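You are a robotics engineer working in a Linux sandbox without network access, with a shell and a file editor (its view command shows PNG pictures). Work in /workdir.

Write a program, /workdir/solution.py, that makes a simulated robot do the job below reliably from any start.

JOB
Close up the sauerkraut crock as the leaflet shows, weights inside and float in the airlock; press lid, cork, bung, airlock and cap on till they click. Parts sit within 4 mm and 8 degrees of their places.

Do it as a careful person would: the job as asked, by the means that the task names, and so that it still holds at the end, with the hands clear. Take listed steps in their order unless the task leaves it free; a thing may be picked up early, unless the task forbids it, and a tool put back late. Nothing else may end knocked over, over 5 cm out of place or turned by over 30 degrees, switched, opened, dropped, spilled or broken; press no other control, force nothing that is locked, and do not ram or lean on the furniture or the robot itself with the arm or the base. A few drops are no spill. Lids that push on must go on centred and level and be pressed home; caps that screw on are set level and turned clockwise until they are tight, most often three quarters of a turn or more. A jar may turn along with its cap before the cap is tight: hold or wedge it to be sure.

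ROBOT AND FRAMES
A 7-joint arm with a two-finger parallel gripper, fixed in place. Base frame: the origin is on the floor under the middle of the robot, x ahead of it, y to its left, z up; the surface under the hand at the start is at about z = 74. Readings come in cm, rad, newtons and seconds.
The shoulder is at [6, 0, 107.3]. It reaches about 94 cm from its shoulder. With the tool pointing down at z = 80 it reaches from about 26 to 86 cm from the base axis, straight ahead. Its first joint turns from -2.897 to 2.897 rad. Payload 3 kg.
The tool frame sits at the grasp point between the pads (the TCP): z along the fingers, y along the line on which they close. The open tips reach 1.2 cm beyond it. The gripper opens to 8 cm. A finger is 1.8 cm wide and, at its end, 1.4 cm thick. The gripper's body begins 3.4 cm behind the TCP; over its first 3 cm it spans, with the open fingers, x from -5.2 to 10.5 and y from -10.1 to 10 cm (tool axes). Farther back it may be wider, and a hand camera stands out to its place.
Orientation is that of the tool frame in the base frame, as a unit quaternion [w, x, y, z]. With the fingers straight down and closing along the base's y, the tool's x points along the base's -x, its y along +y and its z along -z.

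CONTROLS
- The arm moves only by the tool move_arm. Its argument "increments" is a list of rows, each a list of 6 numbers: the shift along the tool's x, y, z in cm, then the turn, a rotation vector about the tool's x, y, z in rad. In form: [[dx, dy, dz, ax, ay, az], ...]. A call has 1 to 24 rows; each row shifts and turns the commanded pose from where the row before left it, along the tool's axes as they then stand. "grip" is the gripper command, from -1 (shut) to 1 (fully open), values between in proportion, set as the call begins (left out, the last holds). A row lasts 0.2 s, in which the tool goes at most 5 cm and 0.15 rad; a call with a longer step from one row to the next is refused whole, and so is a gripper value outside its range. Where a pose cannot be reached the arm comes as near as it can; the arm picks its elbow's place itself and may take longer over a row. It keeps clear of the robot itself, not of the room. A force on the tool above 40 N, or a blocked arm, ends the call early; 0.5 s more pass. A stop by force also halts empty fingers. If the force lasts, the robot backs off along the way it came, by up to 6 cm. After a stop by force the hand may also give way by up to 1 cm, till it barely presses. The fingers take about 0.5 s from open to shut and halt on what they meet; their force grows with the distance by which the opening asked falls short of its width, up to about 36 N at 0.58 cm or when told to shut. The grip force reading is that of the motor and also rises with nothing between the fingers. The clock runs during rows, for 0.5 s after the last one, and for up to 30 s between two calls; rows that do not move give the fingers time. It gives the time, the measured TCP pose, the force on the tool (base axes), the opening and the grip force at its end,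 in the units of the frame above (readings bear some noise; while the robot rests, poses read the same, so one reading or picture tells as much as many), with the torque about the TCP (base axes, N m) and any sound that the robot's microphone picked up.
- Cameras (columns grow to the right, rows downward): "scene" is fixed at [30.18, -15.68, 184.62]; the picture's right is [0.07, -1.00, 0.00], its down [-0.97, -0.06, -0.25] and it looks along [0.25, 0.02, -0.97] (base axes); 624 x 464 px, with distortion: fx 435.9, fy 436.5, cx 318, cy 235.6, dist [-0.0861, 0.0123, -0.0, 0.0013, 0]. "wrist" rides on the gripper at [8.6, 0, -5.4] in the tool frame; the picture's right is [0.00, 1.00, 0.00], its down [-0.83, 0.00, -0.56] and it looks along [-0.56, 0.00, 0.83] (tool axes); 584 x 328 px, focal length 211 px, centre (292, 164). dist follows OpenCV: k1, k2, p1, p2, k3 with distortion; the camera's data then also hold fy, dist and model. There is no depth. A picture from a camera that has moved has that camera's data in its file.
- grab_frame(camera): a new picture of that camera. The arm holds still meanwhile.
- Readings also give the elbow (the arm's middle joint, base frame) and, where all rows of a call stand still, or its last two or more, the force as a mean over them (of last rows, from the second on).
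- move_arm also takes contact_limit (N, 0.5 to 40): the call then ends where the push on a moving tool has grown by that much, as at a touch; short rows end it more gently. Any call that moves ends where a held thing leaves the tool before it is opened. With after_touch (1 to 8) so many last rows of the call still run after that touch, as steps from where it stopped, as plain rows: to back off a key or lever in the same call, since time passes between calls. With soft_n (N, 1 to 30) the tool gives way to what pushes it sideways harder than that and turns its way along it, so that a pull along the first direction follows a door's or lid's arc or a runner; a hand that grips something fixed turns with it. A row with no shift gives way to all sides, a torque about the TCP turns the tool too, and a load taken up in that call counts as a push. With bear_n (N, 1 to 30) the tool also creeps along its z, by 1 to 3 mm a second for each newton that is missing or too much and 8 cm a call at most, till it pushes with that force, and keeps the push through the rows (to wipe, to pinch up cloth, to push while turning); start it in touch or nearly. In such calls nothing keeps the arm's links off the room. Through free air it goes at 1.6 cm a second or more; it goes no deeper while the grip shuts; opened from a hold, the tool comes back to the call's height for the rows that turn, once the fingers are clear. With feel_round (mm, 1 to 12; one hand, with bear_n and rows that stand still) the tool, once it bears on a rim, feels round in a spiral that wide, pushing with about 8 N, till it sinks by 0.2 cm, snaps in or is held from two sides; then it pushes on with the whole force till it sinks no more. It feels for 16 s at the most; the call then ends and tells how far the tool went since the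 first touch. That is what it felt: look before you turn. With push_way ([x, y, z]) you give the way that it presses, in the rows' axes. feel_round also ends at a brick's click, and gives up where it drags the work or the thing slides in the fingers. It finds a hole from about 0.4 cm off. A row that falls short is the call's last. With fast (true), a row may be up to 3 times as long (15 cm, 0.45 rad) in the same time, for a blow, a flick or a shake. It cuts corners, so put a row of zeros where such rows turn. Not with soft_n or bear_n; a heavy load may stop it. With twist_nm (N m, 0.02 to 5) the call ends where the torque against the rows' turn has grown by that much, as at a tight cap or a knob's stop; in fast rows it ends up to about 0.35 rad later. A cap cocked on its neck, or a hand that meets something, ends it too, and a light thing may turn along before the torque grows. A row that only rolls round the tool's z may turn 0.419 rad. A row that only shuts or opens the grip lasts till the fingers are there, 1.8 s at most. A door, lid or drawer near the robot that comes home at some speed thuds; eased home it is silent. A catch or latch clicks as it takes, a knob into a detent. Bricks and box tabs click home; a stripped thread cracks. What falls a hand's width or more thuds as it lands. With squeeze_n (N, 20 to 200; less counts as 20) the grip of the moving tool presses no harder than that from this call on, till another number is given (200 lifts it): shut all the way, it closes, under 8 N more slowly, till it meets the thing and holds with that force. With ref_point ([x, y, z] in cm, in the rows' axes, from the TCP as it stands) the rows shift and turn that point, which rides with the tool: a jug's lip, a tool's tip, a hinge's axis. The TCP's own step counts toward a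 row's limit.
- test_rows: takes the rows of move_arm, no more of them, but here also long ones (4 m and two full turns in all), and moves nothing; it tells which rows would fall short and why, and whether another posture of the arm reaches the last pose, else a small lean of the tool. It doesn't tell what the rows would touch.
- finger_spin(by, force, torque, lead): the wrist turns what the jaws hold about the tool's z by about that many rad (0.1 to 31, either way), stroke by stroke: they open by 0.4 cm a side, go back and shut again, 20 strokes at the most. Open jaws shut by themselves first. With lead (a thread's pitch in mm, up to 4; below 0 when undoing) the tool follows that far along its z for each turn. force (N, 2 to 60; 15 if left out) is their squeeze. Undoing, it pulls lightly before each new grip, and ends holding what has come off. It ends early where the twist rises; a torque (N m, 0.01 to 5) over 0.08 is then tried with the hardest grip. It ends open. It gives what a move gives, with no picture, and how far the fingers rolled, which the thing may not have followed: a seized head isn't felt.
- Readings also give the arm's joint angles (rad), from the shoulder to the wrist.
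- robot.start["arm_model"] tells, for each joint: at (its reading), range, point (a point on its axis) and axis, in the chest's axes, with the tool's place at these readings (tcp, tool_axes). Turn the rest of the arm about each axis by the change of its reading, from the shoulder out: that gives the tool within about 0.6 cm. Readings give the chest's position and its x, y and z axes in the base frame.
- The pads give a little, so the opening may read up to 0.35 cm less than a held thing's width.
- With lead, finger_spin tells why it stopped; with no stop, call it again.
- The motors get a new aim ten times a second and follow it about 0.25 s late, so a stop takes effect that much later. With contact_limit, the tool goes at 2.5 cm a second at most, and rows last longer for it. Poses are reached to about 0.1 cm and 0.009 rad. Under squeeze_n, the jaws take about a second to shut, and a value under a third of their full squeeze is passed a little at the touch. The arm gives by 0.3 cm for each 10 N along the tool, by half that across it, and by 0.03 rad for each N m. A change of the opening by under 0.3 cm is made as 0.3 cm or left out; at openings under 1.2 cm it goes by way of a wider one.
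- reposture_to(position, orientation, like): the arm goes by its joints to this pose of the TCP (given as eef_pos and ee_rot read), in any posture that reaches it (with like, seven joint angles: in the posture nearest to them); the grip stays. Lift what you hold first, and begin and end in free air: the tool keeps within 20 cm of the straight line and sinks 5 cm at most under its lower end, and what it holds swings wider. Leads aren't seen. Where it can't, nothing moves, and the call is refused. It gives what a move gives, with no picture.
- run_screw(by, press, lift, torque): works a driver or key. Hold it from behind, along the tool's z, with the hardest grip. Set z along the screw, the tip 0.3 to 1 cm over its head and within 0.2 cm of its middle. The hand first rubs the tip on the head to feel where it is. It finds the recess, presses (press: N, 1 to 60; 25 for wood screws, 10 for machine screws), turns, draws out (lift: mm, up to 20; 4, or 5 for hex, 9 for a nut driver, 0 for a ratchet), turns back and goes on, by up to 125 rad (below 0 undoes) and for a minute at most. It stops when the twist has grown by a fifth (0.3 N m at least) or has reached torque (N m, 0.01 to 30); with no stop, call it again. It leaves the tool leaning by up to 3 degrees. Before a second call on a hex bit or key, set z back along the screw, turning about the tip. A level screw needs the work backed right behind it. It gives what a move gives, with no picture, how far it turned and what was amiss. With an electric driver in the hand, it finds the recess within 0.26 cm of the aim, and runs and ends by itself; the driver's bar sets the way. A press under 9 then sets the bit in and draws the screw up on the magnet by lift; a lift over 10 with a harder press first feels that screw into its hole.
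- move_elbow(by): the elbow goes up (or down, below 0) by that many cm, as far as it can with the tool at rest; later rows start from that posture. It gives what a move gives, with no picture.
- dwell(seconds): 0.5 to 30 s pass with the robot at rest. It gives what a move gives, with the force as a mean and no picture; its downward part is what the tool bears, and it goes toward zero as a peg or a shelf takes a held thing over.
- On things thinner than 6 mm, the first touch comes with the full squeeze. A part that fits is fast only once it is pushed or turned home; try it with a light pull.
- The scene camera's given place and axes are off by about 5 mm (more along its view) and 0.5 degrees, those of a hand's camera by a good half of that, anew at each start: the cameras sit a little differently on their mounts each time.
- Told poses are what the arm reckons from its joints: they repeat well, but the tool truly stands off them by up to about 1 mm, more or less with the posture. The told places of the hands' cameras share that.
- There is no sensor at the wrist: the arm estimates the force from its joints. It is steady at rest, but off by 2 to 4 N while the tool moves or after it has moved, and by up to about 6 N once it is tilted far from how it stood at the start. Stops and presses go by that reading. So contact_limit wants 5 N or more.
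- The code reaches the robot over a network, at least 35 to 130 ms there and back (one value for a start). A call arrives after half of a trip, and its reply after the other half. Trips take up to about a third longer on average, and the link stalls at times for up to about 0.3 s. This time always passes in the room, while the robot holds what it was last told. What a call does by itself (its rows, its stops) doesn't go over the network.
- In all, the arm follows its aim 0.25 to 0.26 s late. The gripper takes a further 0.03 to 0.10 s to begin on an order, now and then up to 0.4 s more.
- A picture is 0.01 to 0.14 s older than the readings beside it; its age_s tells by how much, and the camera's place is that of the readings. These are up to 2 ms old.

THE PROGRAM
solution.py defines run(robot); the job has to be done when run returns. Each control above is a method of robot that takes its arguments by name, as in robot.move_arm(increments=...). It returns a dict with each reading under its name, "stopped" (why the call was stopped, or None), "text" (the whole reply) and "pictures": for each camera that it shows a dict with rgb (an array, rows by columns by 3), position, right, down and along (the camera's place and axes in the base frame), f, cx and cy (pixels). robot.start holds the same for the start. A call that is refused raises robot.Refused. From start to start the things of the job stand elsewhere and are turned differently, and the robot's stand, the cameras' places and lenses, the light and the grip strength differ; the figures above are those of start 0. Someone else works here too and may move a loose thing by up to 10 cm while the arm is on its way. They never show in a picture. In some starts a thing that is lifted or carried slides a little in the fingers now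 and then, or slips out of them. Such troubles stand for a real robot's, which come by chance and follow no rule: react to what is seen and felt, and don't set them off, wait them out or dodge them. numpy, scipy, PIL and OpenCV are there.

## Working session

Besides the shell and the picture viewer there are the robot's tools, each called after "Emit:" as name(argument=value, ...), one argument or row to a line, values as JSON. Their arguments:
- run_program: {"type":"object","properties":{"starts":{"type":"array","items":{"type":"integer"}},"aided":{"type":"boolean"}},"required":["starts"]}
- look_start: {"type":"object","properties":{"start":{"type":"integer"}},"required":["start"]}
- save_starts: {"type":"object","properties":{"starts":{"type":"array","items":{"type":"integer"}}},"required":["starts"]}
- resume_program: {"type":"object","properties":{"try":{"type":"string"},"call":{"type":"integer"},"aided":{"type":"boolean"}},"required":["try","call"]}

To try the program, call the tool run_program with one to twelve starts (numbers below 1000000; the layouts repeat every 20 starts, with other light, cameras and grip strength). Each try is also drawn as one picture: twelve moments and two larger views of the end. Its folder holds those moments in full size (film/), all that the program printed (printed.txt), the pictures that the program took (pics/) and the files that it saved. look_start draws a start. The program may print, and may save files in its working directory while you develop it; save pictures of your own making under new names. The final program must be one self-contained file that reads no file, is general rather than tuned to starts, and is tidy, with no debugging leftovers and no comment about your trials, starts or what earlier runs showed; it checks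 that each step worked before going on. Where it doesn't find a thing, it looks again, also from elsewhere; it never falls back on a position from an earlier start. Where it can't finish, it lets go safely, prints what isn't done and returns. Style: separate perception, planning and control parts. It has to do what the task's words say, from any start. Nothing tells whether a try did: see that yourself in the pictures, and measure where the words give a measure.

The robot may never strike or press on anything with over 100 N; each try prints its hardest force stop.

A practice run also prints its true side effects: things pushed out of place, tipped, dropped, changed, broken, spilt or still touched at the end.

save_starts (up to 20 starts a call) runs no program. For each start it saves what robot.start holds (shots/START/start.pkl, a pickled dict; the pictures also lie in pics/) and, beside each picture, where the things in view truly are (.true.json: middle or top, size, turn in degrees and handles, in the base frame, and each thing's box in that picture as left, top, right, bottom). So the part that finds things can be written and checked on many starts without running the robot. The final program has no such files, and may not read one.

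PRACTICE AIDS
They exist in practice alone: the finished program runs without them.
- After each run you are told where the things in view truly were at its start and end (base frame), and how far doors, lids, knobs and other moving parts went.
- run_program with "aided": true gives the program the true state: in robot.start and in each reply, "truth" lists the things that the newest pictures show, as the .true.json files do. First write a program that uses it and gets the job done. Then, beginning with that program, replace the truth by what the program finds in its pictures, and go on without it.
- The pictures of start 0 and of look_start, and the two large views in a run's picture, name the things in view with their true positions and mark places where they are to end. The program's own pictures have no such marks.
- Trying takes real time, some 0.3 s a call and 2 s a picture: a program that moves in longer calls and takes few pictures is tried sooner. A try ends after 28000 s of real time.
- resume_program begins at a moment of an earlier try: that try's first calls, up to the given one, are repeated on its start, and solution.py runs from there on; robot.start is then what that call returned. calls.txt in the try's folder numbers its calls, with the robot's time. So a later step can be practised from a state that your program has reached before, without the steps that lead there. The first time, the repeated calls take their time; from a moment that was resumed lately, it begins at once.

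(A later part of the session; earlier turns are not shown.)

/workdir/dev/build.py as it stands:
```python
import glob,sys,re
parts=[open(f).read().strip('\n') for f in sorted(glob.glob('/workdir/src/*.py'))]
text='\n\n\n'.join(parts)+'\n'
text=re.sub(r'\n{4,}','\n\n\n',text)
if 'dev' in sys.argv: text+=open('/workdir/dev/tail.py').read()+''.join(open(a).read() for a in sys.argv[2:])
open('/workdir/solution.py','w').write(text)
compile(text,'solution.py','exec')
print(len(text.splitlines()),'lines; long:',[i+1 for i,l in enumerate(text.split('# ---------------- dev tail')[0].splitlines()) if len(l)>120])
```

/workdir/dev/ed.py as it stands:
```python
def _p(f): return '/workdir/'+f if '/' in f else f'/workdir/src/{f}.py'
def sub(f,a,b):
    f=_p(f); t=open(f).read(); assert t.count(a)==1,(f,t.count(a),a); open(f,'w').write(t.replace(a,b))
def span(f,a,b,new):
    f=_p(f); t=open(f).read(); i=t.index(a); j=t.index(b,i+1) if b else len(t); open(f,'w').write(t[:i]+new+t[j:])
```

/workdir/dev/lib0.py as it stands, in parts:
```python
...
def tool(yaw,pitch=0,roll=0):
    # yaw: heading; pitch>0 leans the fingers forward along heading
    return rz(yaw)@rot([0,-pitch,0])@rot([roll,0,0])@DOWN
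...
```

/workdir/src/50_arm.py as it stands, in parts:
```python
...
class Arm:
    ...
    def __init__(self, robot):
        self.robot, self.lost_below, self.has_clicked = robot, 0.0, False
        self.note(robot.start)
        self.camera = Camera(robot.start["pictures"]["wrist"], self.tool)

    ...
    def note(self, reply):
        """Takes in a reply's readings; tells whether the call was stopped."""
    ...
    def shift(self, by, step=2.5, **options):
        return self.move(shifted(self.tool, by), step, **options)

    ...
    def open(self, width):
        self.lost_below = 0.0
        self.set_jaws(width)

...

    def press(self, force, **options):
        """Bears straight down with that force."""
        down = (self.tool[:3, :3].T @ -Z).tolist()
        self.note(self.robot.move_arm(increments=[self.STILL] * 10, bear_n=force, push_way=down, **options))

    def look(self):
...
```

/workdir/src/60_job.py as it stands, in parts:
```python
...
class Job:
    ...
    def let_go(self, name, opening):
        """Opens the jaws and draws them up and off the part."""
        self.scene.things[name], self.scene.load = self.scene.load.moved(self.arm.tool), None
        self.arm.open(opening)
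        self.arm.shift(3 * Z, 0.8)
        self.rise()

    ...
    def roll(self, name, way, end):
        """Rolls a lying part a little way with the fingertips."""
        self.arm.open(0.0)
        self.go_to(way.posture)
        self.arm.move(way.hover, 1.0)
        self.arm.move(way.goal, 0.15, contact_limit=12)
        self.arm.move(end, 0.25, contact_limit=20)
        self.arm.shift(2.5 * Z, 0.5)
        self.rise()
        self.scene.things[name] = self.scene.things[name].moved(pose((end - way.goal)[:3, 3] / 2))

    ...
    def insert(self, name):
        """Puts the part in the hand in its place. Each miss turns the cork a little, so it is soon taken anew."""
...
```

```bash
cd /workdir/dev && python build.py dev; grep -h -B3 "STOP.*force\|STOP.*N" ../runs/031*/trace.txt | cut -c1-170 | head -60; ./tr 031_start47 290 335 all | cut -c1-190
```

```text
2175 lines; long: []
  54   88.2       < note_touch (0s) [0.01 0.04 4.11] rim 5.60 True
  54   88.2     > send_home plate
  55   93.6       . move 24 {'contact_limit': 7} p [58.74 37.48 84.13] F [-1.  2. -0.] w 1.74  
  56   95.7       . move 8 {'contact_limit': 7} p [58.76 37.48 83.73] F [-2. -2. -1.] w 1.74 STOP in row 7: the force on the tool changed by a 
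  57   97.0       . move 5 {'contact_limit': 7} p [58.79 37.49 83.78] F [1. 2. 0.] w 1.74 STOP in row 4: the force on the tool changed by a 
--
  90  141.6       < note_touch (0s) [-0.01 -0.03  3.59] rim 5.10 True
  90  141.6     > send_home first weight
  91  147.0       . move 24 {'contact_limit': 7} p [56.51 39.62 83.85] F [-2.  2.  4.] w 1.17  
  92  148.2       . move 4 {'contact_limit': 7} p [56.53 39.62 83.87] F [-3. -0.  2.] w 1.17 STOP in row 3: the force on the tool changed by a 
  93  149.7       . move 6 {'contact_limit': 7} p [56.53 39.61 83.89] F [-3. -0.  1.] w 1.17 STOP in row 4: the force on the tool changed by a 
--
 129  201.1       < note_touch (0s) [0.03 0.03 3.63] rim 5.10 True
 129  201.1     > send_home second weight
 130  206.4       . move 24 {'contact_limit': 7} p [61.04 35.12 84.51] F [-1. -1. -1.] w 1.17  
 131  207.9       . move 5 {'contact_limit': 7} p [61.   35.21 84.47] F [-2. -3.  0.] w 1.17 STOP in row 4: the force on the tool changed by a 
 132  209.3       . move 5 {'contact_limit': 7} p [61.01 35.22 84.47] F [-1. -2.  0.] w 1.17 STOP in row 4: the force on the tool changed by a 
--
 162  256.0     < line_up lid (1s) 2.6179938779914975 left 1.59
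 162  256.0     > feel_for_hole lid
 163  257.5       . move 3  p [58.72 37.51 89.36] F [-2. -2. -3.] w 4.38  
 164  261.1       . move 20 {'contact_limit': 6} p [58.75 37.52 88.44] F [-1.  1.  0.] w 4.38 STOP in row 15: the force on the tool changed by  
--
 199  313.2     < line_up cork (1s) 2.3561944901923475 left 1.74
 199  313.2     > feel_for_hole cork
 200  314.6       . move 3  p [53.63 36.4  90.71] F [-3.  2. -5.] w 1.92  
 201  316.9       . move 22 {'contact_limit': 6} p [53.7  36.45 90.26] F [-2.  2. -4.] w 1.92 STOP in row 8: the force on the tool changed by a 
 201  316.9       < note_touch (0s) [0.03 0.01 0.77] rim 0.95 False
 202  317.9       . move 2  p [53.63 36.38 90.69] F [-1.  1. -6.] w 1.92  
 203  318.7       . move 1  p [53.58 36.46 90.69] F [-1.  3. -5.] w 1.92  
 204  322.4       . move 22 {'contact_limit': 6} p [53.72 36.52 89.7 ] F [-1.  2. -4.] w 1.92 STOP in row 15: the force on the tool changed by  
--
 212  332.3       . move 1 {'grip': -1.0} p [52.49 41.2  98.  ] F [-1.  0. -2.] w 0.0  
 213  333.7       . repo 0  p [53.96 36.23 94.69] F [-1.  2. -1.] w 0.0  
 214  334.9       . move 3  p [54.03 36.19 92.58] F [-2. -0.  0.] w 0.0  
 215  337.9       . move 17 {'contact_limit': 7} p [54.04 36.26 91.08] F [-2. -2.  2.] w 0.0 STOP in row 12: the force on the tool changed by  
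 216  339.6       . move 7 {'contact_limit': 7} p [54.06 36.25 91.08] F [-2. -1.  3.] w 0.0 STOP in row 5: the force on the tool changed by a 
--
 276  437.8         . repo 0  p [62.76 14.98 99.05] F [-3.  2. -0.] w 5.94  
 277  439.8         . repo 0  p [58.28  5.23 95.56] F [0. 2. 0.] w 5.94  
 278  442.8         . move 12  p [58.31  5.19 77.78] F [-2.  1. -1.] w 5.94  
 279  446.7         . move 16 {'contact_limit': 7} p [58.43  5.17 75.76] F [-3.  1.  2.] w 5.94 STOP in row 16: the force on the tool changed by  
 280  448.3         . move 3 {'contact_limit': 7} p [58.4   5.15 75.76] F [-3.  0.  4.] w 5.94 STOP in row 3: the force on the tool changed by a 
--
 316  498.2     < line_up airlock (1s) -1.8325957145940452 left 2.54
 316  498.2     > feel_for_hole airlock
 317  499.5       . move 3  p [58.74 37.52 96.45] F [0. 6. 1.] w 3.48  
 318  501.7       . move 22 {'contact_limit': 6} p [58.75 37.54 95.99] F [1. 4. 0.] w 3.48 STOP in row 8: the force on the tool changed by a 
--
 393  605.5     < line_up cap (1s) 2.3561944901923475 left 1.62
 393  605.5     > feel_for_hole cap
 394  607.1       . move 3  p [58.73 37.47 98.22] F [-1.  2.  1.] w 4.2  
 395  611.0       . move 21 {'contact_limit': 6} p [58.71 37.52 97.19] F [-3.  0.  1.] w 4.2 STOP in row 16: the force on the tool changed by  
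--
  53   85.0       < note_touch (0s) [0.07 0.   4.08] rim 5.60 True
  53   85.0     > send_home plate
  54   90.4       . move 24 {'contact_limit': 7} p [ 44.89 -11.86  84.06] F [-0. -2.  1.] w 1.8  
  55   92.4       . move 8 {'contact_limit': 7} p [ 44.85 -11.9   83.61] F [-0. -2.  2.] w 1.8 STOP in row 7: the force on the tool changed by a 
  56   93.6       . move 5 {'contact_limit': 7} p [ 44.86 -11.82  83.61] F [-1. -2.  3.] w 1.8 STOP in row 3: the force on the tool changed by a 
--
290 . move 4 p [70.35 10.69 96.12] F [2. -0. -0.] w 4.4 
291 . move 1 p [70.32 10.67 98.09] F [2. 0. 0.] w 4.4 
291 > secure airlock
291 > inspect airlock
292 . repo 0 p [66.09 13.57 102.11] F [1. 1. 1.] w 4.4 
294 pic 51
294 < locate crock True err [-0.06 -0.09 -0.19] tilt 0.0/0 yaw 120/89.0 sup [0.74] n [275]
294 < locate_on_seat airlock True err [-0.03 -0.11 -0.03] tilt 0.3/0 yaw -31/55.0 off [0.05 -0.02 0.15] sup [0.64] n [53]
294 < secure airlock True 
294 > fit float
294 > fetch float
294 > size_up float
294 > watch float
295 . repo 0 p [48.27 43.34 91.22] F [2. -0. 0.] w 4.4 
297 pic 52
297 < locate float True err [-0.08 -0.07 0. ] tilt 0.0/0 yaw -0/-61.0 sup [0.68] n [24]
297 > check_neighbours float
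297 < picks float [0.23 0.25 0.26]
297 < direct_pick float 0.7 [0. 0.]
297 > take float
298 . move 1 {'grip': 0.05} p [48.18 43.39 91.21] F [2. -1. 0.] w 4.11 
299 . repo 0 p [53.4 43.32 101.26] F [-0. -1. -1.] w 4.11 
300 . move 12 p [53.41 43.31 83.33] F [1. 1. 0.] w 4.11 
302 pic 53
302 < locate float True err [-0.03 -0.1 0. ] tilt 0.0/0 yaw -0/-61.0 sup [0.67 0.79] n [24, 89]
303 . move 11 {'contact_limit': 8} p [53.49 43.34 77.97] F [0. 0. 1.] w 4.11 
304 . move 5 {'contact_limit': 8} p [53.51 43.35 77.29] F [0. -0. 1.] w 4.11 
305 . move 1 {'grip': -1.0, 'squeeze_n': 20} p [53.45 43.3 77.31] F [-0. 0. 0.] w 0.0 
306 . move 1 {'grip': 0.05} p [53.45 43.3 77.31] F [-0. 0. 0.] w 4.22 
307 . move 6 p [53.44 43.31 83.24] F [1. -0. -0.] w 4.22 
307 !! Setback the fingers missed it
307 !! Setback the fingers missed it
307 !! Setback the fingers missed it
307 > recover float
308 . move 8 p [53.5 43.29 101.31] F [1. -1. 0.] w 4.22 
308 > fit float
308 > fetch float
308 > size_up float
308 > watch float
309 . repo 0 p [52.52 44.08 92.04] F [1. 0. 0.] w 4.22 
311 pic 54
311 < locate float False err [6.17 -4.5 0. ] tilt 0.0/0 yaw -0/-64.0 sup [0.] n [58]
312 . repo 0 p [53.55 43.13 90.53] F [0. -0. 0.] w 4.22 
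313 . repo 0 p [54.5 42.57 89.18] F [0. -0. 0.] w 4.22 
314 . repo 0 p [55.41 42.25 88.14] F [0. 0. 0.] w 4.22 
316 pic 55
316 < locate float False err [6.17 -4.5 0. ] tilt 0.0/0 yaw -0/-64.0 sup [-0.] n [69]
316 > seek float
317 . repo 0 p [58.17 40.78 99.25] F [-0. -1. -1.] w 4.22 
319 pic 56
319 < search 
 float err [-0.11 -0.12 0. ] tilt 0.0/0 yaw -0/-64.0
320 . repo 0 p [52.18 45.81 91.19] F [0. -1. 1.] w 4.22 
322 pic 57
322 < locate float True err [-0.14 -0.12 0. ] tilt 0.0/0 yaw -0/-64.0 sup [0.68] n [24]
322 > check_neighbours float
322 < picks float [0.17 0.19 0.2 ]
322 < direct_pick float 0.7 [0. 0.]
322 > take float
323 . move 1 {'grip': 0.05} p [52.15 45.82 91.17] F [0. -0. 1.] w 4.22 
324 . repo 0 p [47.18 47.69 101.28] F [2. -0. -1.] w 4.22 
325 . move 13 p [47.13 47.67 83.36] F [1. 0. 1.] w 4.22 
327 pic 58
327 < locate float True err [-0.13 -0.1 0. ] tilt 0.0/0 yaw 0/-64.0 sup [0.68 0.83] n [24, 89]
328 . move 11 {'contact_limit': 8} p [47.24 47.68 78. ] F [1. -0. 1.] w 4.22 
329 . move 5 {'contact_limit': 8} p [47.23 47.66 77.34] F [1. 0. 0.] w 4.22 
330 . move 1 {'grip': -1.0, 'squeeze_n': 20} p [47.22 47.66 77.35] F [1. -0. 0.] w 2.11 
331 . move 1 {'grip': -0.55} p [47.22 47.66 77.36] F [1. -0. 0.] w 2.11 
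332 . move 4 p [47.19 47.6 78.83] F [1. 0. -0.] w 2.11 
333 . move 5 p [47.11 47.75 83.29] F [1. -0. 1.] w 2.11 
334 . move 2 p [47.11 47.72 84.35] F [1. -0. 0.] w 2.11 
334 > insert float
334 > line_up float
```

```bash
cd /workdir/dev && grep -n "airlock" ../runs/031_start41/trace.txt | head -3; ./tr 031_start41 125 250 all | grep -v "^[0-9]* pic\|repo" | cut -c1-170
```

```text
30:                airlock at [58.22 71.13 75.8 ] err [-0.08  0.03  0.  ] tilt 90.0/90 yaw 121/32.0
214: 140  213.3 < picks airlock (6s) []
215: 140  213.3 < picks airlock (5s) []
125 < follow_load True held [-3.11 -0. 3.43] err [-0.06 0.02 0.03] tilt 0.9/3 yaw 150/149.0 sup 0.57
125 < locate crock True err [-0.06 0.02 -0.17] tilt 0.0/0 yaw -30/-45.0 sup [0.7] n [363]
126 . move 2 p [44.73 50.82 90.01] F [-1. -1. -1.] w 1.16 
128 < follow_load True held [-3.13 -0.03 3.42] err [-0.03 0.06 0.04] tilt 0.6/2 yaw 150/149.0 sup 0.54
128 < locate crock True err [-0.07 0.04 -0.17] tilt 0.0/0 yaw -30/-45.0 sup [0.7] n [391]
128 < line_up second weight 0.0 left 5.93
128 > feel_for_hole second weight
129 . move 3 p [44.62 50.78 89.38] F [-1. 2. -3.] w 1.16 
130 . move 21 {'contact_limit': 6} p [44.59 50.78 87.72] F [-0. 0. -3.] w 1.16 
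130 < note_touch [-0.05 -0.01 3.62] rim 5.10 True
130 > send_home second weight
131 . move 24 {'contact_limit': 7} p [44.59 50.91 84.4 ] F [-2. -1. 3.] w 1.16 
132 . move 5 {'contact_limit': 7} p [44.52 50.95 84.39] F [-0. 0. -2.] w 1.16 TOUCH a 
133 . move 7 {'contact_limit': 7} p [44.51 50.92 84.38] F [-1. 0. -0.] w 1.16 TOUCH a 
133 < insert second weight None left 0.29
133 > let_go second weight
134 . move 1 {'grip': -0.48} p [44.53 50.92 84.38] F [-0. 0. -1.] w 2.06 
135 . move 4 p [44.5 50.91 87.39] F [-1. -0. -0.] w 2.06 
136 . move 2 p [44.56 50.95 90.88] F [-1. 1. -0.] w 2.06 
136 > secure second weight
136 > inspect second weight
140 < locate crock True err [-0.04 0.04 -0.17] tilt 0.0/0 yaw -30/-45.0 sup [0.77] n [581]
140 < locate_on_seat second weight True err [-0. 0.05 0.11] tilt 1.4/0 yaw 149/149.0 off [-0.01 0.06 0.28] sup [0.6] n [240]
140 < secure second weight True 
140 < picks cork [0.54 0.57 0.62]
140 < picks bung [0.51 0.54 0.66]
140 < picks airlock []
140 < picks airlock []
140 > clear_way airlock
140 > size_up airlock
140 > watch airlock
144 < locate airlock True err [0. 0.02 0. ] tilt 90.0/90 yaw 122/32.0 sup [0.67] n [103]
144 > check_neighbours airlock
144 < picks airlock []
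144 > roll airlock
145 . move 1 {'grip': -1.0} p [53.09 69.96 91.28] F [-1. -1. -2.] w 0.0 
148 . move 11 p [58.66 70.78 80.89] F [-1. -1. 1.] w 0.0 
149 . move 14 {'contact_limit': 12} p [58.7 70.92 79.01] F [0. -2. 3.] w 0.0 
150 . move 16 {'contact_limit': 20} p [55.18 68.92 78.5 ] F [-0. -1. -0.] w 0.0 
151 . move 6 p [55.17 68.88 80.87] F [-1. -1. -1.] w 0.0 
152 . move 5 p [54.36 67.68 91.15] F [-0. 0. -0.] w 0.0 
152 > watch airlock
156 < locate airlock True err [0.05 0.09 -0.01] tilt 90.0/90 yaw 120/-150.0 sup [0.65] n [104]
156 > check_neighbours airlock
156 < picks airlock []
156 > roll airlock
157 . move 1 {'grip': -1.0} p [51.53 68.92 91.31] F [-2. -0. 0.] w 0.0 
160 . move 12 p [58.16 70.68 80.56] F [-1. 0. -1.] w 0.0 
161 . move 14 {'contact_limit': 12} p [58.32 70.76 78.89] F [-1. -1. 5.] w 0.0 
162 . move 17 {'contact_limit': 20} p [54.76 68.83 78.72] F [0. -2. 9.] w 0.0 
163 . move 6 p [54.69 68.8 80.48] F [-2. -1. -0.] w 0.0 
164 . move 5 p [53.47 66.91 91.02] F [-0. -1. -2.] w 0.0 
164 > watch airlock
168 < locate airlock True err [0.02 0.05 -0.03] tilt 90.0/90 yaw 116/-154.0 sup [0.66] n [104]
168 > check_neighbours airlock
168 < picks airlock [6.37 6.37 7.21]
168 > park airlock
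168 < picks airlock [0.21 0.22 0.28]
168 < direct_pick airlock 1.9 [70. 180.]
168 > take airlock
169 . move 1 {'grip': 1.0} p [50.44 68.31 91.27] F [-1. -1. -0.] w 8.0 
172 . move 7 p [53.35 68.64 81.28] F [-1. -1. 0.] w 8.0 
174 < locate airlock True err [-0. 0.05 -0.03] tilt 90.0/90 yaw 116/-154.0 sup [0.66 0.75] n [104, 165]
175 . move 11 {'contact_limit': 8} p [54.3 70.5 76.42] F [-0. -0. -1.] w 8.0 
176 . move 5 {'contact_limit': 8} p [54.53 70.86 75.72] F [-1. 0. 0.] w 8.0 
177 . move 1 {'grip': -1.0, 'squeeze_n': 20} p [54.59 70.85 75.77] F [-1. -2. 1.] w 5.94 
178 . move 1 {'grip': 0.41} p [54.6 70.85 75.77] F [-1. -1. 2.] w 5.93 
179 . move 4 p [54.56 70.8 77.2 ] F [0. -1. -2.] w 5.93 
180 . move 5 p [53.44 68.59 81.25] F [-1. 1. -2.] w 5.94 
181 . move 11 p [52.93 67.85 91.28] F [-1. -1. -2.] w 5.94 
181 > lay_down airlock
188 . move 10 p [54.05 21.3 77.81] F [-0. 1. -1.] w 5.94 
189 . move 16 {'contact_limit': 7} p [53.98 21.29 75.79] F [-0. -1. -0.] w 5.94 TOUCH 
190 . move 2 {'contact_limit': 7} p [54.05 21.25 75.79] F [-1. -1. 0.] w 5.94 TOUCH a 
190 > let_go airlock
191 . move 1 {'grip': 1.0} p [54.05 21.25 75.79] F [-0. -1. -1.] w 8.0 
192 . move 4 p [54.02 21.21 78.8 ] F [1. 1. -2.] w 8.0 
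193 . move 5 p [54.09 21.15 90.97] F [0. 1. -2.] w 8.0 
193 < picks float [0.48 0.5 0.51]
193 < picks cap [1.51 1.52 1.54]
193 > fit lid
193 > fetch lid
193 > size_up lid
193 > watch lid
196 < locate lid True err [-0.02 0.1 0. ] tilt 0.0/0 yaw 135/135.0 sup [0.88] n [304]
196 > check_neighbours lid
196 < picks lid [0.08 0.13 0.35]
196 < direct_pick lid 0.3 [0. -150.]
196 > take lid
197 . move 1 {'grip': 0.6} p [28.54 46.81 92.09] F [-2. 0. 0.] w 6.54 
199 . move 6 p [27.53 47.64 83.02] F [-1. 0. -0.] w 6.54 
201 < locate lid True err [-0.06 0.08 0. ] tilt 0.0/0 yaw 135/135.0 sup [0.87 0.81] n [304, 551]
202 . move 11 {'contact_limit': 8} p [27.43 47.58 77.74] F [-0. -0. 0.] w 6.54 
203 . move 5 {'contact_limit': 8} p [27.4 47.58 77.06] F [-0. 0. -1.] w 6.54 
204 . move 1 {'grip': -1.0, 'squeeze_n': 200} p [27.39 47.57 77.05] F [-1. -0. 1.] w 4.37 
205 . move 4 p [27.4 47.56 78.57] F [-1. 1. -3.] w 4.37 
206 . move 5 p [27.46 47.58 83.04] F [-1. -0. -2.] w 4.37 
207 . move 10 p [27.41 47.64 92.52] F [-1. 0. -3.] w 4.37 
207 > insert lid
207 > line_up lid
209 < follow_load True held [-0.14 -0. 3.17] err [0.01 0.01 -0.18] tilt 0.2/0 yaw 135/135.0 sup 0.69
211 . move 2 p [46.13 53.54 91.52] F [0. 0. -2.] w 4.37 
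213 < follow_load True held [-0.14 -0. 3.18] err [-0.06 0.06 -0.15] tilt 0.2/0 yaw 165/165.0 sup 0.66
213 < locate crock True err [-0.03 0. -0.18] tilt 0.0/0 yaw -30/-45.0 sup [0.84] n [151]
214 . move 2 p [46.09 53.49 89.78] F [-1. -0. -3.] w 4.37 
216 < follow_load True held [-0.14 -0. 3.18] err [-0.1 0.03 -0.16] tilt 0.2/0 yaw 165/165.0 sup 0.68
216 < locate crock True err [-0.05 -0.01 -0.18] tilt 0.0/0 yaw -30/-45.0 sup [0.84] n [113]
216 < line_up lid -2.8797932657906435 left 1.62
216 > feel_for_hole lid
217 . move 3 p [46.16 53.4 89.19] F [-2. 0. -1.] w 4.37 
218 . move 19 {'contact_limit': 6} p [46.19 53.44 88.39] F [-1. 1. 0.] w 4.37 TOUCH 
218 < note_touch [0.05 -0.02 0.19] rim 0.80 True
218 > send_home lid
219 . move 1 {'grip': -1.0, 'squeeze_n': 200} p [46.19 53.45 88.39] F [-1. 0. 0.] w 4.37 
220 . move 10 {'bear_n': 30} p [46.14 53.47 88.26] F [-7. -5. 28.] w 4.37 ['heard: snap']
220 < insert lid None left 0.06
220 > let_go lid
221 . move 1 {'grip': 0.32} p [46.14 53.47 88.26] F [-0. 2. -0.] w 5.27 
222 . move 4 p [46.17 53.48 88.04] F [-1. -0. 0.] w 5.27 STOP in row 2: the force on the tool passed its l 
223 . move 2 p [46.13 53.45 90.69] F [-0. 1. -1.] w 5.27 
223 > secure lid
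223 > inspect lid
227 < locate_on_seat lid True err [-0.07 -0.02 -0.14] tilt 0.1/0 yaw 165/164.0 off [-0.01 -0.01 0.04] sup [0.87] n [419]
227 < secure lid True 
227 < picks bung [0.57 0.58 0.6 ]
227 < picks airlock [0.4 0.4 0.44]
227 < picks float [0.46 0.47 0.5 ]
227 < picks cap [1.47 1.49 1.52]
227 > fit cork
227 > fetch cork
227 > size_up cork
227 > watch cork
230 < locate cork True err [-0.07 -0. 0.03] tilt 85.0/85 yaw 91/-88.0 sup [0.63] n [46]
230 > check_neighbours cork
230 < picks cork [0.42 0.46 0.8 ]
230 < direct_pick cork 1.3 [70. 180.]
230 > take cork
231 . move 1 {'grip': 0.0} p [7.02 68.37 90.41] F [0. 0. -1.] w 3.97 
237 . move 9 p [1.69 71.84 81.29] F [-0. 1. -1.] w 3.97 
239 < locate cork True err [-0.05 -0.02 0.03] tilt 85.0/85 yaw 91/-88.0 sup [0.62 0.46] n [46, 67]
240 . move 11 {'contact_limit': 8} p [1.72 70.51 76.36] F [-1. 1. -0.] w 3.97 
241 . move 6 {'contact_limit': 8} p [1.69 70.26 75.57] F [-1. -0. 0.] w 3.97 
242 . move 1 {'grip': -1.0, 'squeeze_n': 20} p [1.69 70.26 75.57] F [-1. -0. 1.] w 1.96 
243 . move 1 {'grip': -0.58} p [1.69 70.26 75.57] F [-1. -0. 1.] w 1.96 
244 . move 4 p [1.7 70.24 77.06] F [1. -0. 0.] w 1.96 
245 . move 5 p [1.67 71.89 81.43] F [0. 0. 0.] w 1.96 
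246 . move 4 p [1.91 68.29 82.5 ] F [-1. -0. -1.] w 1.96 
246 > insert cork
246 > line_up cork
248 < follow_load True held [-2.11 -0.04 1.41] err [-0.13 -0.06 -0.07] tilt 83.3/85 yaw 94/-68.0 sup 0.64
```

```bash
cd /workdir/dev && for f in ../runs/03[01]*/trace.txt; do grep -H -B4 "passed its" $f | grep "\. " | sed 's/.*runs\///; s/\/trace.txt//; s/  */ /g' | cut -c1-170; done | head -60; grep -A3 "let_go lid" ../runs/031_start4[0-5]/trace.txt | grep "\. " | sed 's/.*runs\///; s/\/trace.txt//; s/  */ /g'| cut -c1-150
```

```text
030_start29- 251 361.1 . move 10 {'bear_n': 30} p [59.83 -6.62 90.52] F [-13. -3. 30.] w 2.5 ['heard: snap']
030_start29- 252 362.8 . move 1 {'grip': -0.15} p [59.82 -6.62 90.51] F [ 0. -2. -2.] w 3.41 
030_start29: 253 363.8 . move 4 p [59.82 -6.59 90.19] F [-2. -2. -0.] w 3.41 STOP in row 2: the force on the tool passed its l 
030_start31- 192 292.2 . move 10 {'bear_n': 30} p [67.58 -2.63 88.27] F [-14. 1. 29.] w 4.37 ['heard: snap']
030_start31- 193 294.0 . move 1 {'grip': 0.32} p [67.57 -2.63 88.27] F [-0. 1. 1.] w 5.27 
030_start31: 194 294.9 . move 4 p [67.58 -2.63 88.04] F [-2. 0. 0.] w 5.27 STOP in row 2: the force on the tool passed its l 
030_start35- 331 477.5 < follow_load (0s) None held [ 0.54 -0.01 3.19] at [60.36 32.3 89.61] err [ 1.46 -0. -0.79] tilt 0.4/60 yaw -150/-123.0 sup 0.06
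030_start35: 332 480.1 . move 10 p [60.38 32.49 90.88] F [-5. -3. 0.] w 4.35 STOP in row 9: the force on the tool passed its l 
031_start41- 220 385.8 . move 10 {'bear_n': 30} p [46.14 53.47 88.26] F [-7. -5. 28.] w 4.37 ['heard: snap']
031_start41- 221 388.0 . move 1 {'grip': 0.32} p [46.14 53.47 88.26] F [-0. 2. -0.] w 5.27 
031_start41: 222 389.0 . move 4 p [46.17 53.48 88.04] F [-1. -0. 0.] w 5.27 STOP in row 2: the force on the tool passed its l 
031_start43- 161 239.3 . move 10 {'bear_n': 30} p [64.85 -4.78 88.29] F [-13. -1. 28.] w 4.37 ['heard: snap']
031_start43- 162 241.6 . move 1 {'grip': 0.32} p [64.85 -4.78 88.28] F [-0. -2. 0.] w 5.27 
031_start43: 163 242.5 . move 4 p [64.84 -4.77 88.05] F [-2. -2. 0.] w 5.27 STOP in row 2: the force on the tool passed its l 
031_start46- 214 318.8 . move 10 {'bear_n': 30} p [55.4 39.14 88.33] F [-10. -7. 29.] w 4.38 ['heard: snap']
031_start46- 215 320.6 . move 1 {'grip': 0.32} p [55.4 39.14 88.32] F [ 1. 1. -0.] w 5.28 
031_start46: 216 321.6 . move 4 p [55.4 39.15 88.08] F [1. 2. 0.] w 5.28 STOP in row 2: the force on the tool passed its l 
031_start47- 164 237.8 . move 20 {'contact_limit': 6} p [70.32 10.6 88.48] F [ 3. -0. 2.] w 4.37 STOP in row 18: the force on the tool changed by 
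031_start47- 165 238.5 . move 1 {'grip': -1.0, 'squeeze_n': 200} p [70.32 10.59 88.48] F [ 3. -0. 2.] w 4.37 
031_start47: 166 239.8 . move 10 {'bear_n': 30} p [70.36 10.57 88.22] F [ 2. -0. 2.] w 4.37 STOP in row 4: the force on the tool passed its l ['heard: snap']
031_start40- 172 263.7 . move 1 {'grip': 0.32} p [ 44.87 -11.82 88.29] F [-1. -0. 3.] w 5.27 
031_start40- 173 265.1 . move 4 p [ 44.78 -11.87 90.22] F [ 0. -1. -1.] w 5.27 
031_start40- 174 265.9 . move 1 p [ 44.74 -11.86 92.23] F [ 1. 0. -1.] w 5.27 
031_start41- 221 388.0 . move 1 {'grip': 0.32} p [46.14 53.47 88.26] F [-0. 2. -0.] w 5.27 
031_start41- 222 389.0 . move 4 p [46.17 53.48 88.04] F [-1. -0. 0.] w 5.27 STOP in row 2: the force on the tool passed its l 
031_start41- 223 390.0 . move 2 p [46.13 53.45 90.69] F [-0. 1. -1.] w 5.27 
031_start42- 161 236.2 . move 1 {'grip': 0.29} p [56.57 -5.41 88.25] F [1. 0. 2.] w 5.14 
031_start42- 162 237.5 . move 4 p [56.57 -5.4 90.06] F [ 2. -0. -2.] w 5.14 
031_start42- 163 238.2 . move 1 p [56.57 -5.37 92.03] F [ 1. 0. -2.] w 5.14 
031_start43- 162 241.6 . move 1 {'grip': 0.32} p [64.85 -4.78 88.28] F [-0. -2. 0.] w 5.27 
031_start43- 163 242.5 . move 4 p [64.84 -4.77 88.05] F [-2. -2. 0.] w 5.27 STOP in row 2: the force on the tool passed its l 
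031_start43- 164 243.5 . move 2 p [64.83 -4.77 90.78] F [-1. 0. -2.] w 5.27 
031_start44- 171 256.1 . move 1 {'grip': 0.32} p [53.45 1.18 88.3 ] F [ 0. -0. 2.] w 5.28 
031_start44- 172 257.5 . move 4 p [53.43 1.17 90.18] F [-1. 1. 1.] w 5.28 
031_start44- 173 258.3 . move 1 p [53.46 1.14 92.15] F [-2. 0. 1.] w 5.28 
031_start45- 164 252.3 . move 1 {'grip': 0.32} p [56.2 -3.52 88.26] F [ 0. -1. -0.] w 5.29 
031_start45- 165 253.7 . move 4 p [56.18 -3.52 90.02] F [ 1. -0. -1.] w 5.29 
031_start45- 166 254.4 . move 1 p [56.17 -3.51 91.92] F [ 0. 0. -1.] w 5.29 
```

```bash
cd /workdir/dev && cat > /tmp/e.py <<'E'
import sys; sys.path.insert(0,'/workdir/dev')
from ed import *
A='50_arm'
sub(A,'''        self.robot, self.lost_below, self.has_clicked = robot, 0.0, False
''','''        self.robot, self.lost_below, self.has_clicked, self.has_pressed = robot, 0.0, False, False
''')
sub(A,'''    def press(self, force, **options):
        """Bears straight down with that force."""
        down = (self.tool[:3, :3].T @ -Z).tolist()
        self.note(self.robot.move_arm(increments=[self.STILL] * 10, bear_n=force, push_way=down, **options))
''','''    def press(self, force):
        """Bears straight down with that force."""
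        down, self.has_pressed = (self.tool[:3, :3].T @ -Z).tolist(), True
        self.note(self.robot.move_arm(increments=[self.STILL] * 10, bear_n=force, push_way=down))

    def back_off(self):
        """Lifts the hand off a part. A press leaves the commanded pose too low; one long row makes up for it."""
        self.shift(4 * Z, 4.5 if self.has_pressed else 0.8)
        self.has_pressed = False
''')
J='60_job'
sub(J,'''        self.arm.open(opening)
        self.arm.shift(3 * Z, 0.8)
''','''        self.arm.open(opening)
        self.arm.back_off()
''')
sub(J,'''            self.arm.shift(3 * Z, 0.8)
''','''            self.arm.back_off()
''')
sub(J,'''        self.arm.shift(2.5 * Z, 0.5)
''','''        self.arm.back_off()
''')
E
python /tmp/e.py; python build.py dev; ./tr 031_start41 300 420 all | grep -v "^[0-9]* pic\|repo" | grep -B9 -A7 "slipped" | grep -v "^--" | uniq | cut -c1-170
```

```text
2180 lines; long: []
318 . move 1 {'grip': 0.4} p [59.28 18.24 91.32] F [-1. 1. 0.] w 5.6 
320 . move 10 p [51.93 19.93 81.43] F [-1. -1. -0.] w 5.6 
322 < locate airlock True err [-0.08 0.04 0. ] tilt 90.0/90 yaw -155/-65.0 sup [0.61 0.77] n [103, 143]
323 . move 11 {'contact_limit': 8} p [53.54 20.76 76.49] F [-1. 0. -1.] w 5.6 
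324 . move 5 {'contact_limit': 8} p [53.71 20.78 75.8 ] F [-1. -1. -1.] w 5.6 
325 . move 1 {'grip': -1.0, 'squeeze_n': 20} p [53.7 20.78 75.79] F [-1. -0. -1.] w 3.48 
326 . move 1 {'grip': -0.2} p [53.7 20.78 75.79] F [-1. -1. -2.] w 3.48 
327 . move 4 p [53.67 20.72 77.32] F [-2. -0. 0.] w 3.48 
328 . move 5 p [51.91 19.95 81.42] F [-0. -0. -1.] w 3.14 STOP in row 5: the held thing left the tool; the 
328 !! Setback it slipped out of the fingers
328 > recover airlock
329 . move 6 p [51.83 19.97 95.25] F [0. 0. -1.] w 3.14 
329 > seek airlock
333 < search 
 airlock err [0.01 0.01 0. ] tilt 90.0/90 yaw 65/-25.0
334 . move 1 p [53.09 20.64 101.85] F [-0. 0. -0.] w 3.14 
334 > fit airlock
347 . move 6 {'contact_limit': 8} p [47.07 16. 76.61] F [-0. 1. -0.] w 4.84 
348 . move 1 {'grip': -1.0, 'squeeze_n': 20} p [47.08 16.01 76.62] F [-0. 0. -0.] w 3.43 
349 . move 1 {'grip': -0.22} p [47.07 16.01 76.62] F [-0. 0. -0.] w 3.43 
350 . move 4 p [47.13 16. 78.05] F [-0. 1. -0.] w 3.43 
351 . move 5 p [46.48 18.6 82.12] F [-1. -1. -1.] w 3.43 
352 . move 2 p [46.46 18.56 83.61] F [-0. -0. -1.] w 3.43 
352 > insert airlock
352 > line_up airlock
354 < follow_load True held [-5.31 0.02 2.82] err [0.06 0.09 -0.02] tilt 90.8/91 yaw -115/-25.0 sup 0.56
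357 !! Setback it slipped out of the fingers
357 > recover airlock
358 . move 1 p [50.74 35.46 101.37] F [-2. -1. -1.] w 2.96 
358 > seek airlock
361 < search 
 airlock err [-0. -0.1 0. ] tilt 90.0/90 yaw -120/-30.0
362 . move 1 p [45.39 34.65 103.48] F [-1. 0. -1.] w 2.96 
362 > fit airlock
```

```bash
cd /workdir && ls && wc -l src/*.py solution.py && tail -30 solution.py
```

```text
dev
pics
runs
shots
solution.py
src
start0
view
   112 src/00_head.py
   162 src/10_shapes.py
   160 src/15_parts.py
    42 src/17_hand.py
   158 src/20_view.py
   121 src/25_fit.py
   160 src/30_find.py
   134 src/35_scene.py
    88 src/40_kin.py
   116 src/42_grasps.py
   295 src/45_plan.py
    34 src/47_hole.py
   111 src/50_arm.py
   403 src/60_job.py
  2180 solution.py
  4276 total
        robot=self.robot; self.robot=R()
        try: v=f(self)
        finally: self.robot=robot
        sc=_S['job'].scene; v.index=len(_P)
        _P.append(dict(rgb=got['o']['pictures']['wrist']['rgb'],tool=v.tool,w=v.opening,truth=_S['truth'],call=_S['n'],fitted=list(sc.fitted),things={n:(t.kind,t.pose) for n,t in sc.things.items()},load=sc.load and (sc.load.kind,sc.load.pose)))
        _t('pic',v.index)
        return v
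    return g
Arm.look=_look(Arm.look)
def _sup(sc,name,views):
    return f"sup {np.array([support(sc.things[name],[v],sc.in_the_way(name,v.tool)) for v in views])} n {[len(seen_edges(sc.things[name],v,sc.in_the_way(name,v.tool))[0]) for v in views]}"
for _n in [n for n,f in vars(Job).items() if callable(f) and not n.startswith('_') and n not in('go_to','rise','hand_over_seat','height_left','look_at_load','run','persist','views_of')]:
    _wrap(Job,_n,(lambda s,r,*a:f'{r} '+(f'left {s.height_left(a[0]):.2f}' if s.scene.load else '')) if _n in('insert','line_up','secure') else None)
_wrap(Scene,'locate',lambda s,r,name,views,*a:f'{r} {_err(s.things[name])} {_sup(s,name,views)}')
_wrap(Scene,'search',lambda s,r,names,*a:''.join(f'\n                {n} '+(_err(s.things[n]) if n in s.things else 'NONE') for n in names))
_wrap(Scene,'trace_crock',lambda s,r,*a:r)
_wrap(Scene,'follow_load',lambda s,r,view,*a:f'{r} held {s.load.pose[:3,3]} {_err(s.load.moved(view.tool))} sup {support(s.load.moved(view.tool),[view],s.others()):.2f}')
_wrap(Scene,'locate_on_seat',lambda s,r,name,views,*a:f'{r} {_err(s.things[name])} off {s.things[name].pose[:3,3]-s.nearest_seat(name)[:3,3]} {_sup(s,name,views)}')
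_wrap(Planner,'picks',lambda s,r,*a:np.array([p.cost for p in r[:3]]))
_wrap(Planner,'direct_pick',lambda s,r,*a:r and f'{r.cost:.1f} {np.degrees(r.grasp.style).round()}')
_wrap(Hole,'note_touch',lambda s,r,p:f'{p} rim {s.expected_rim:.2f} {r}')
def run(robot):
    job=None
    try:
        job=_S['job']=Job(_Spy(robot)); job.run()
    except Exception: print(traceback.format_exc()[-200:]); _T.append(traceback.format_exc())
    finally:
        open('trace.txt','w').write('\n'.join(_T)+'\n')
        pickle.dump(dict(pics=_P,camera=job and vars(job.arm.camera),table=job and job.scene.table,hue=job and job.scene.hue,start={k:v for k,v in robot.start.items()}),open('log.pkl','wb'))
        print('calls',_S['n'],'pics',len(_P),'clock',_S['clock'])
```

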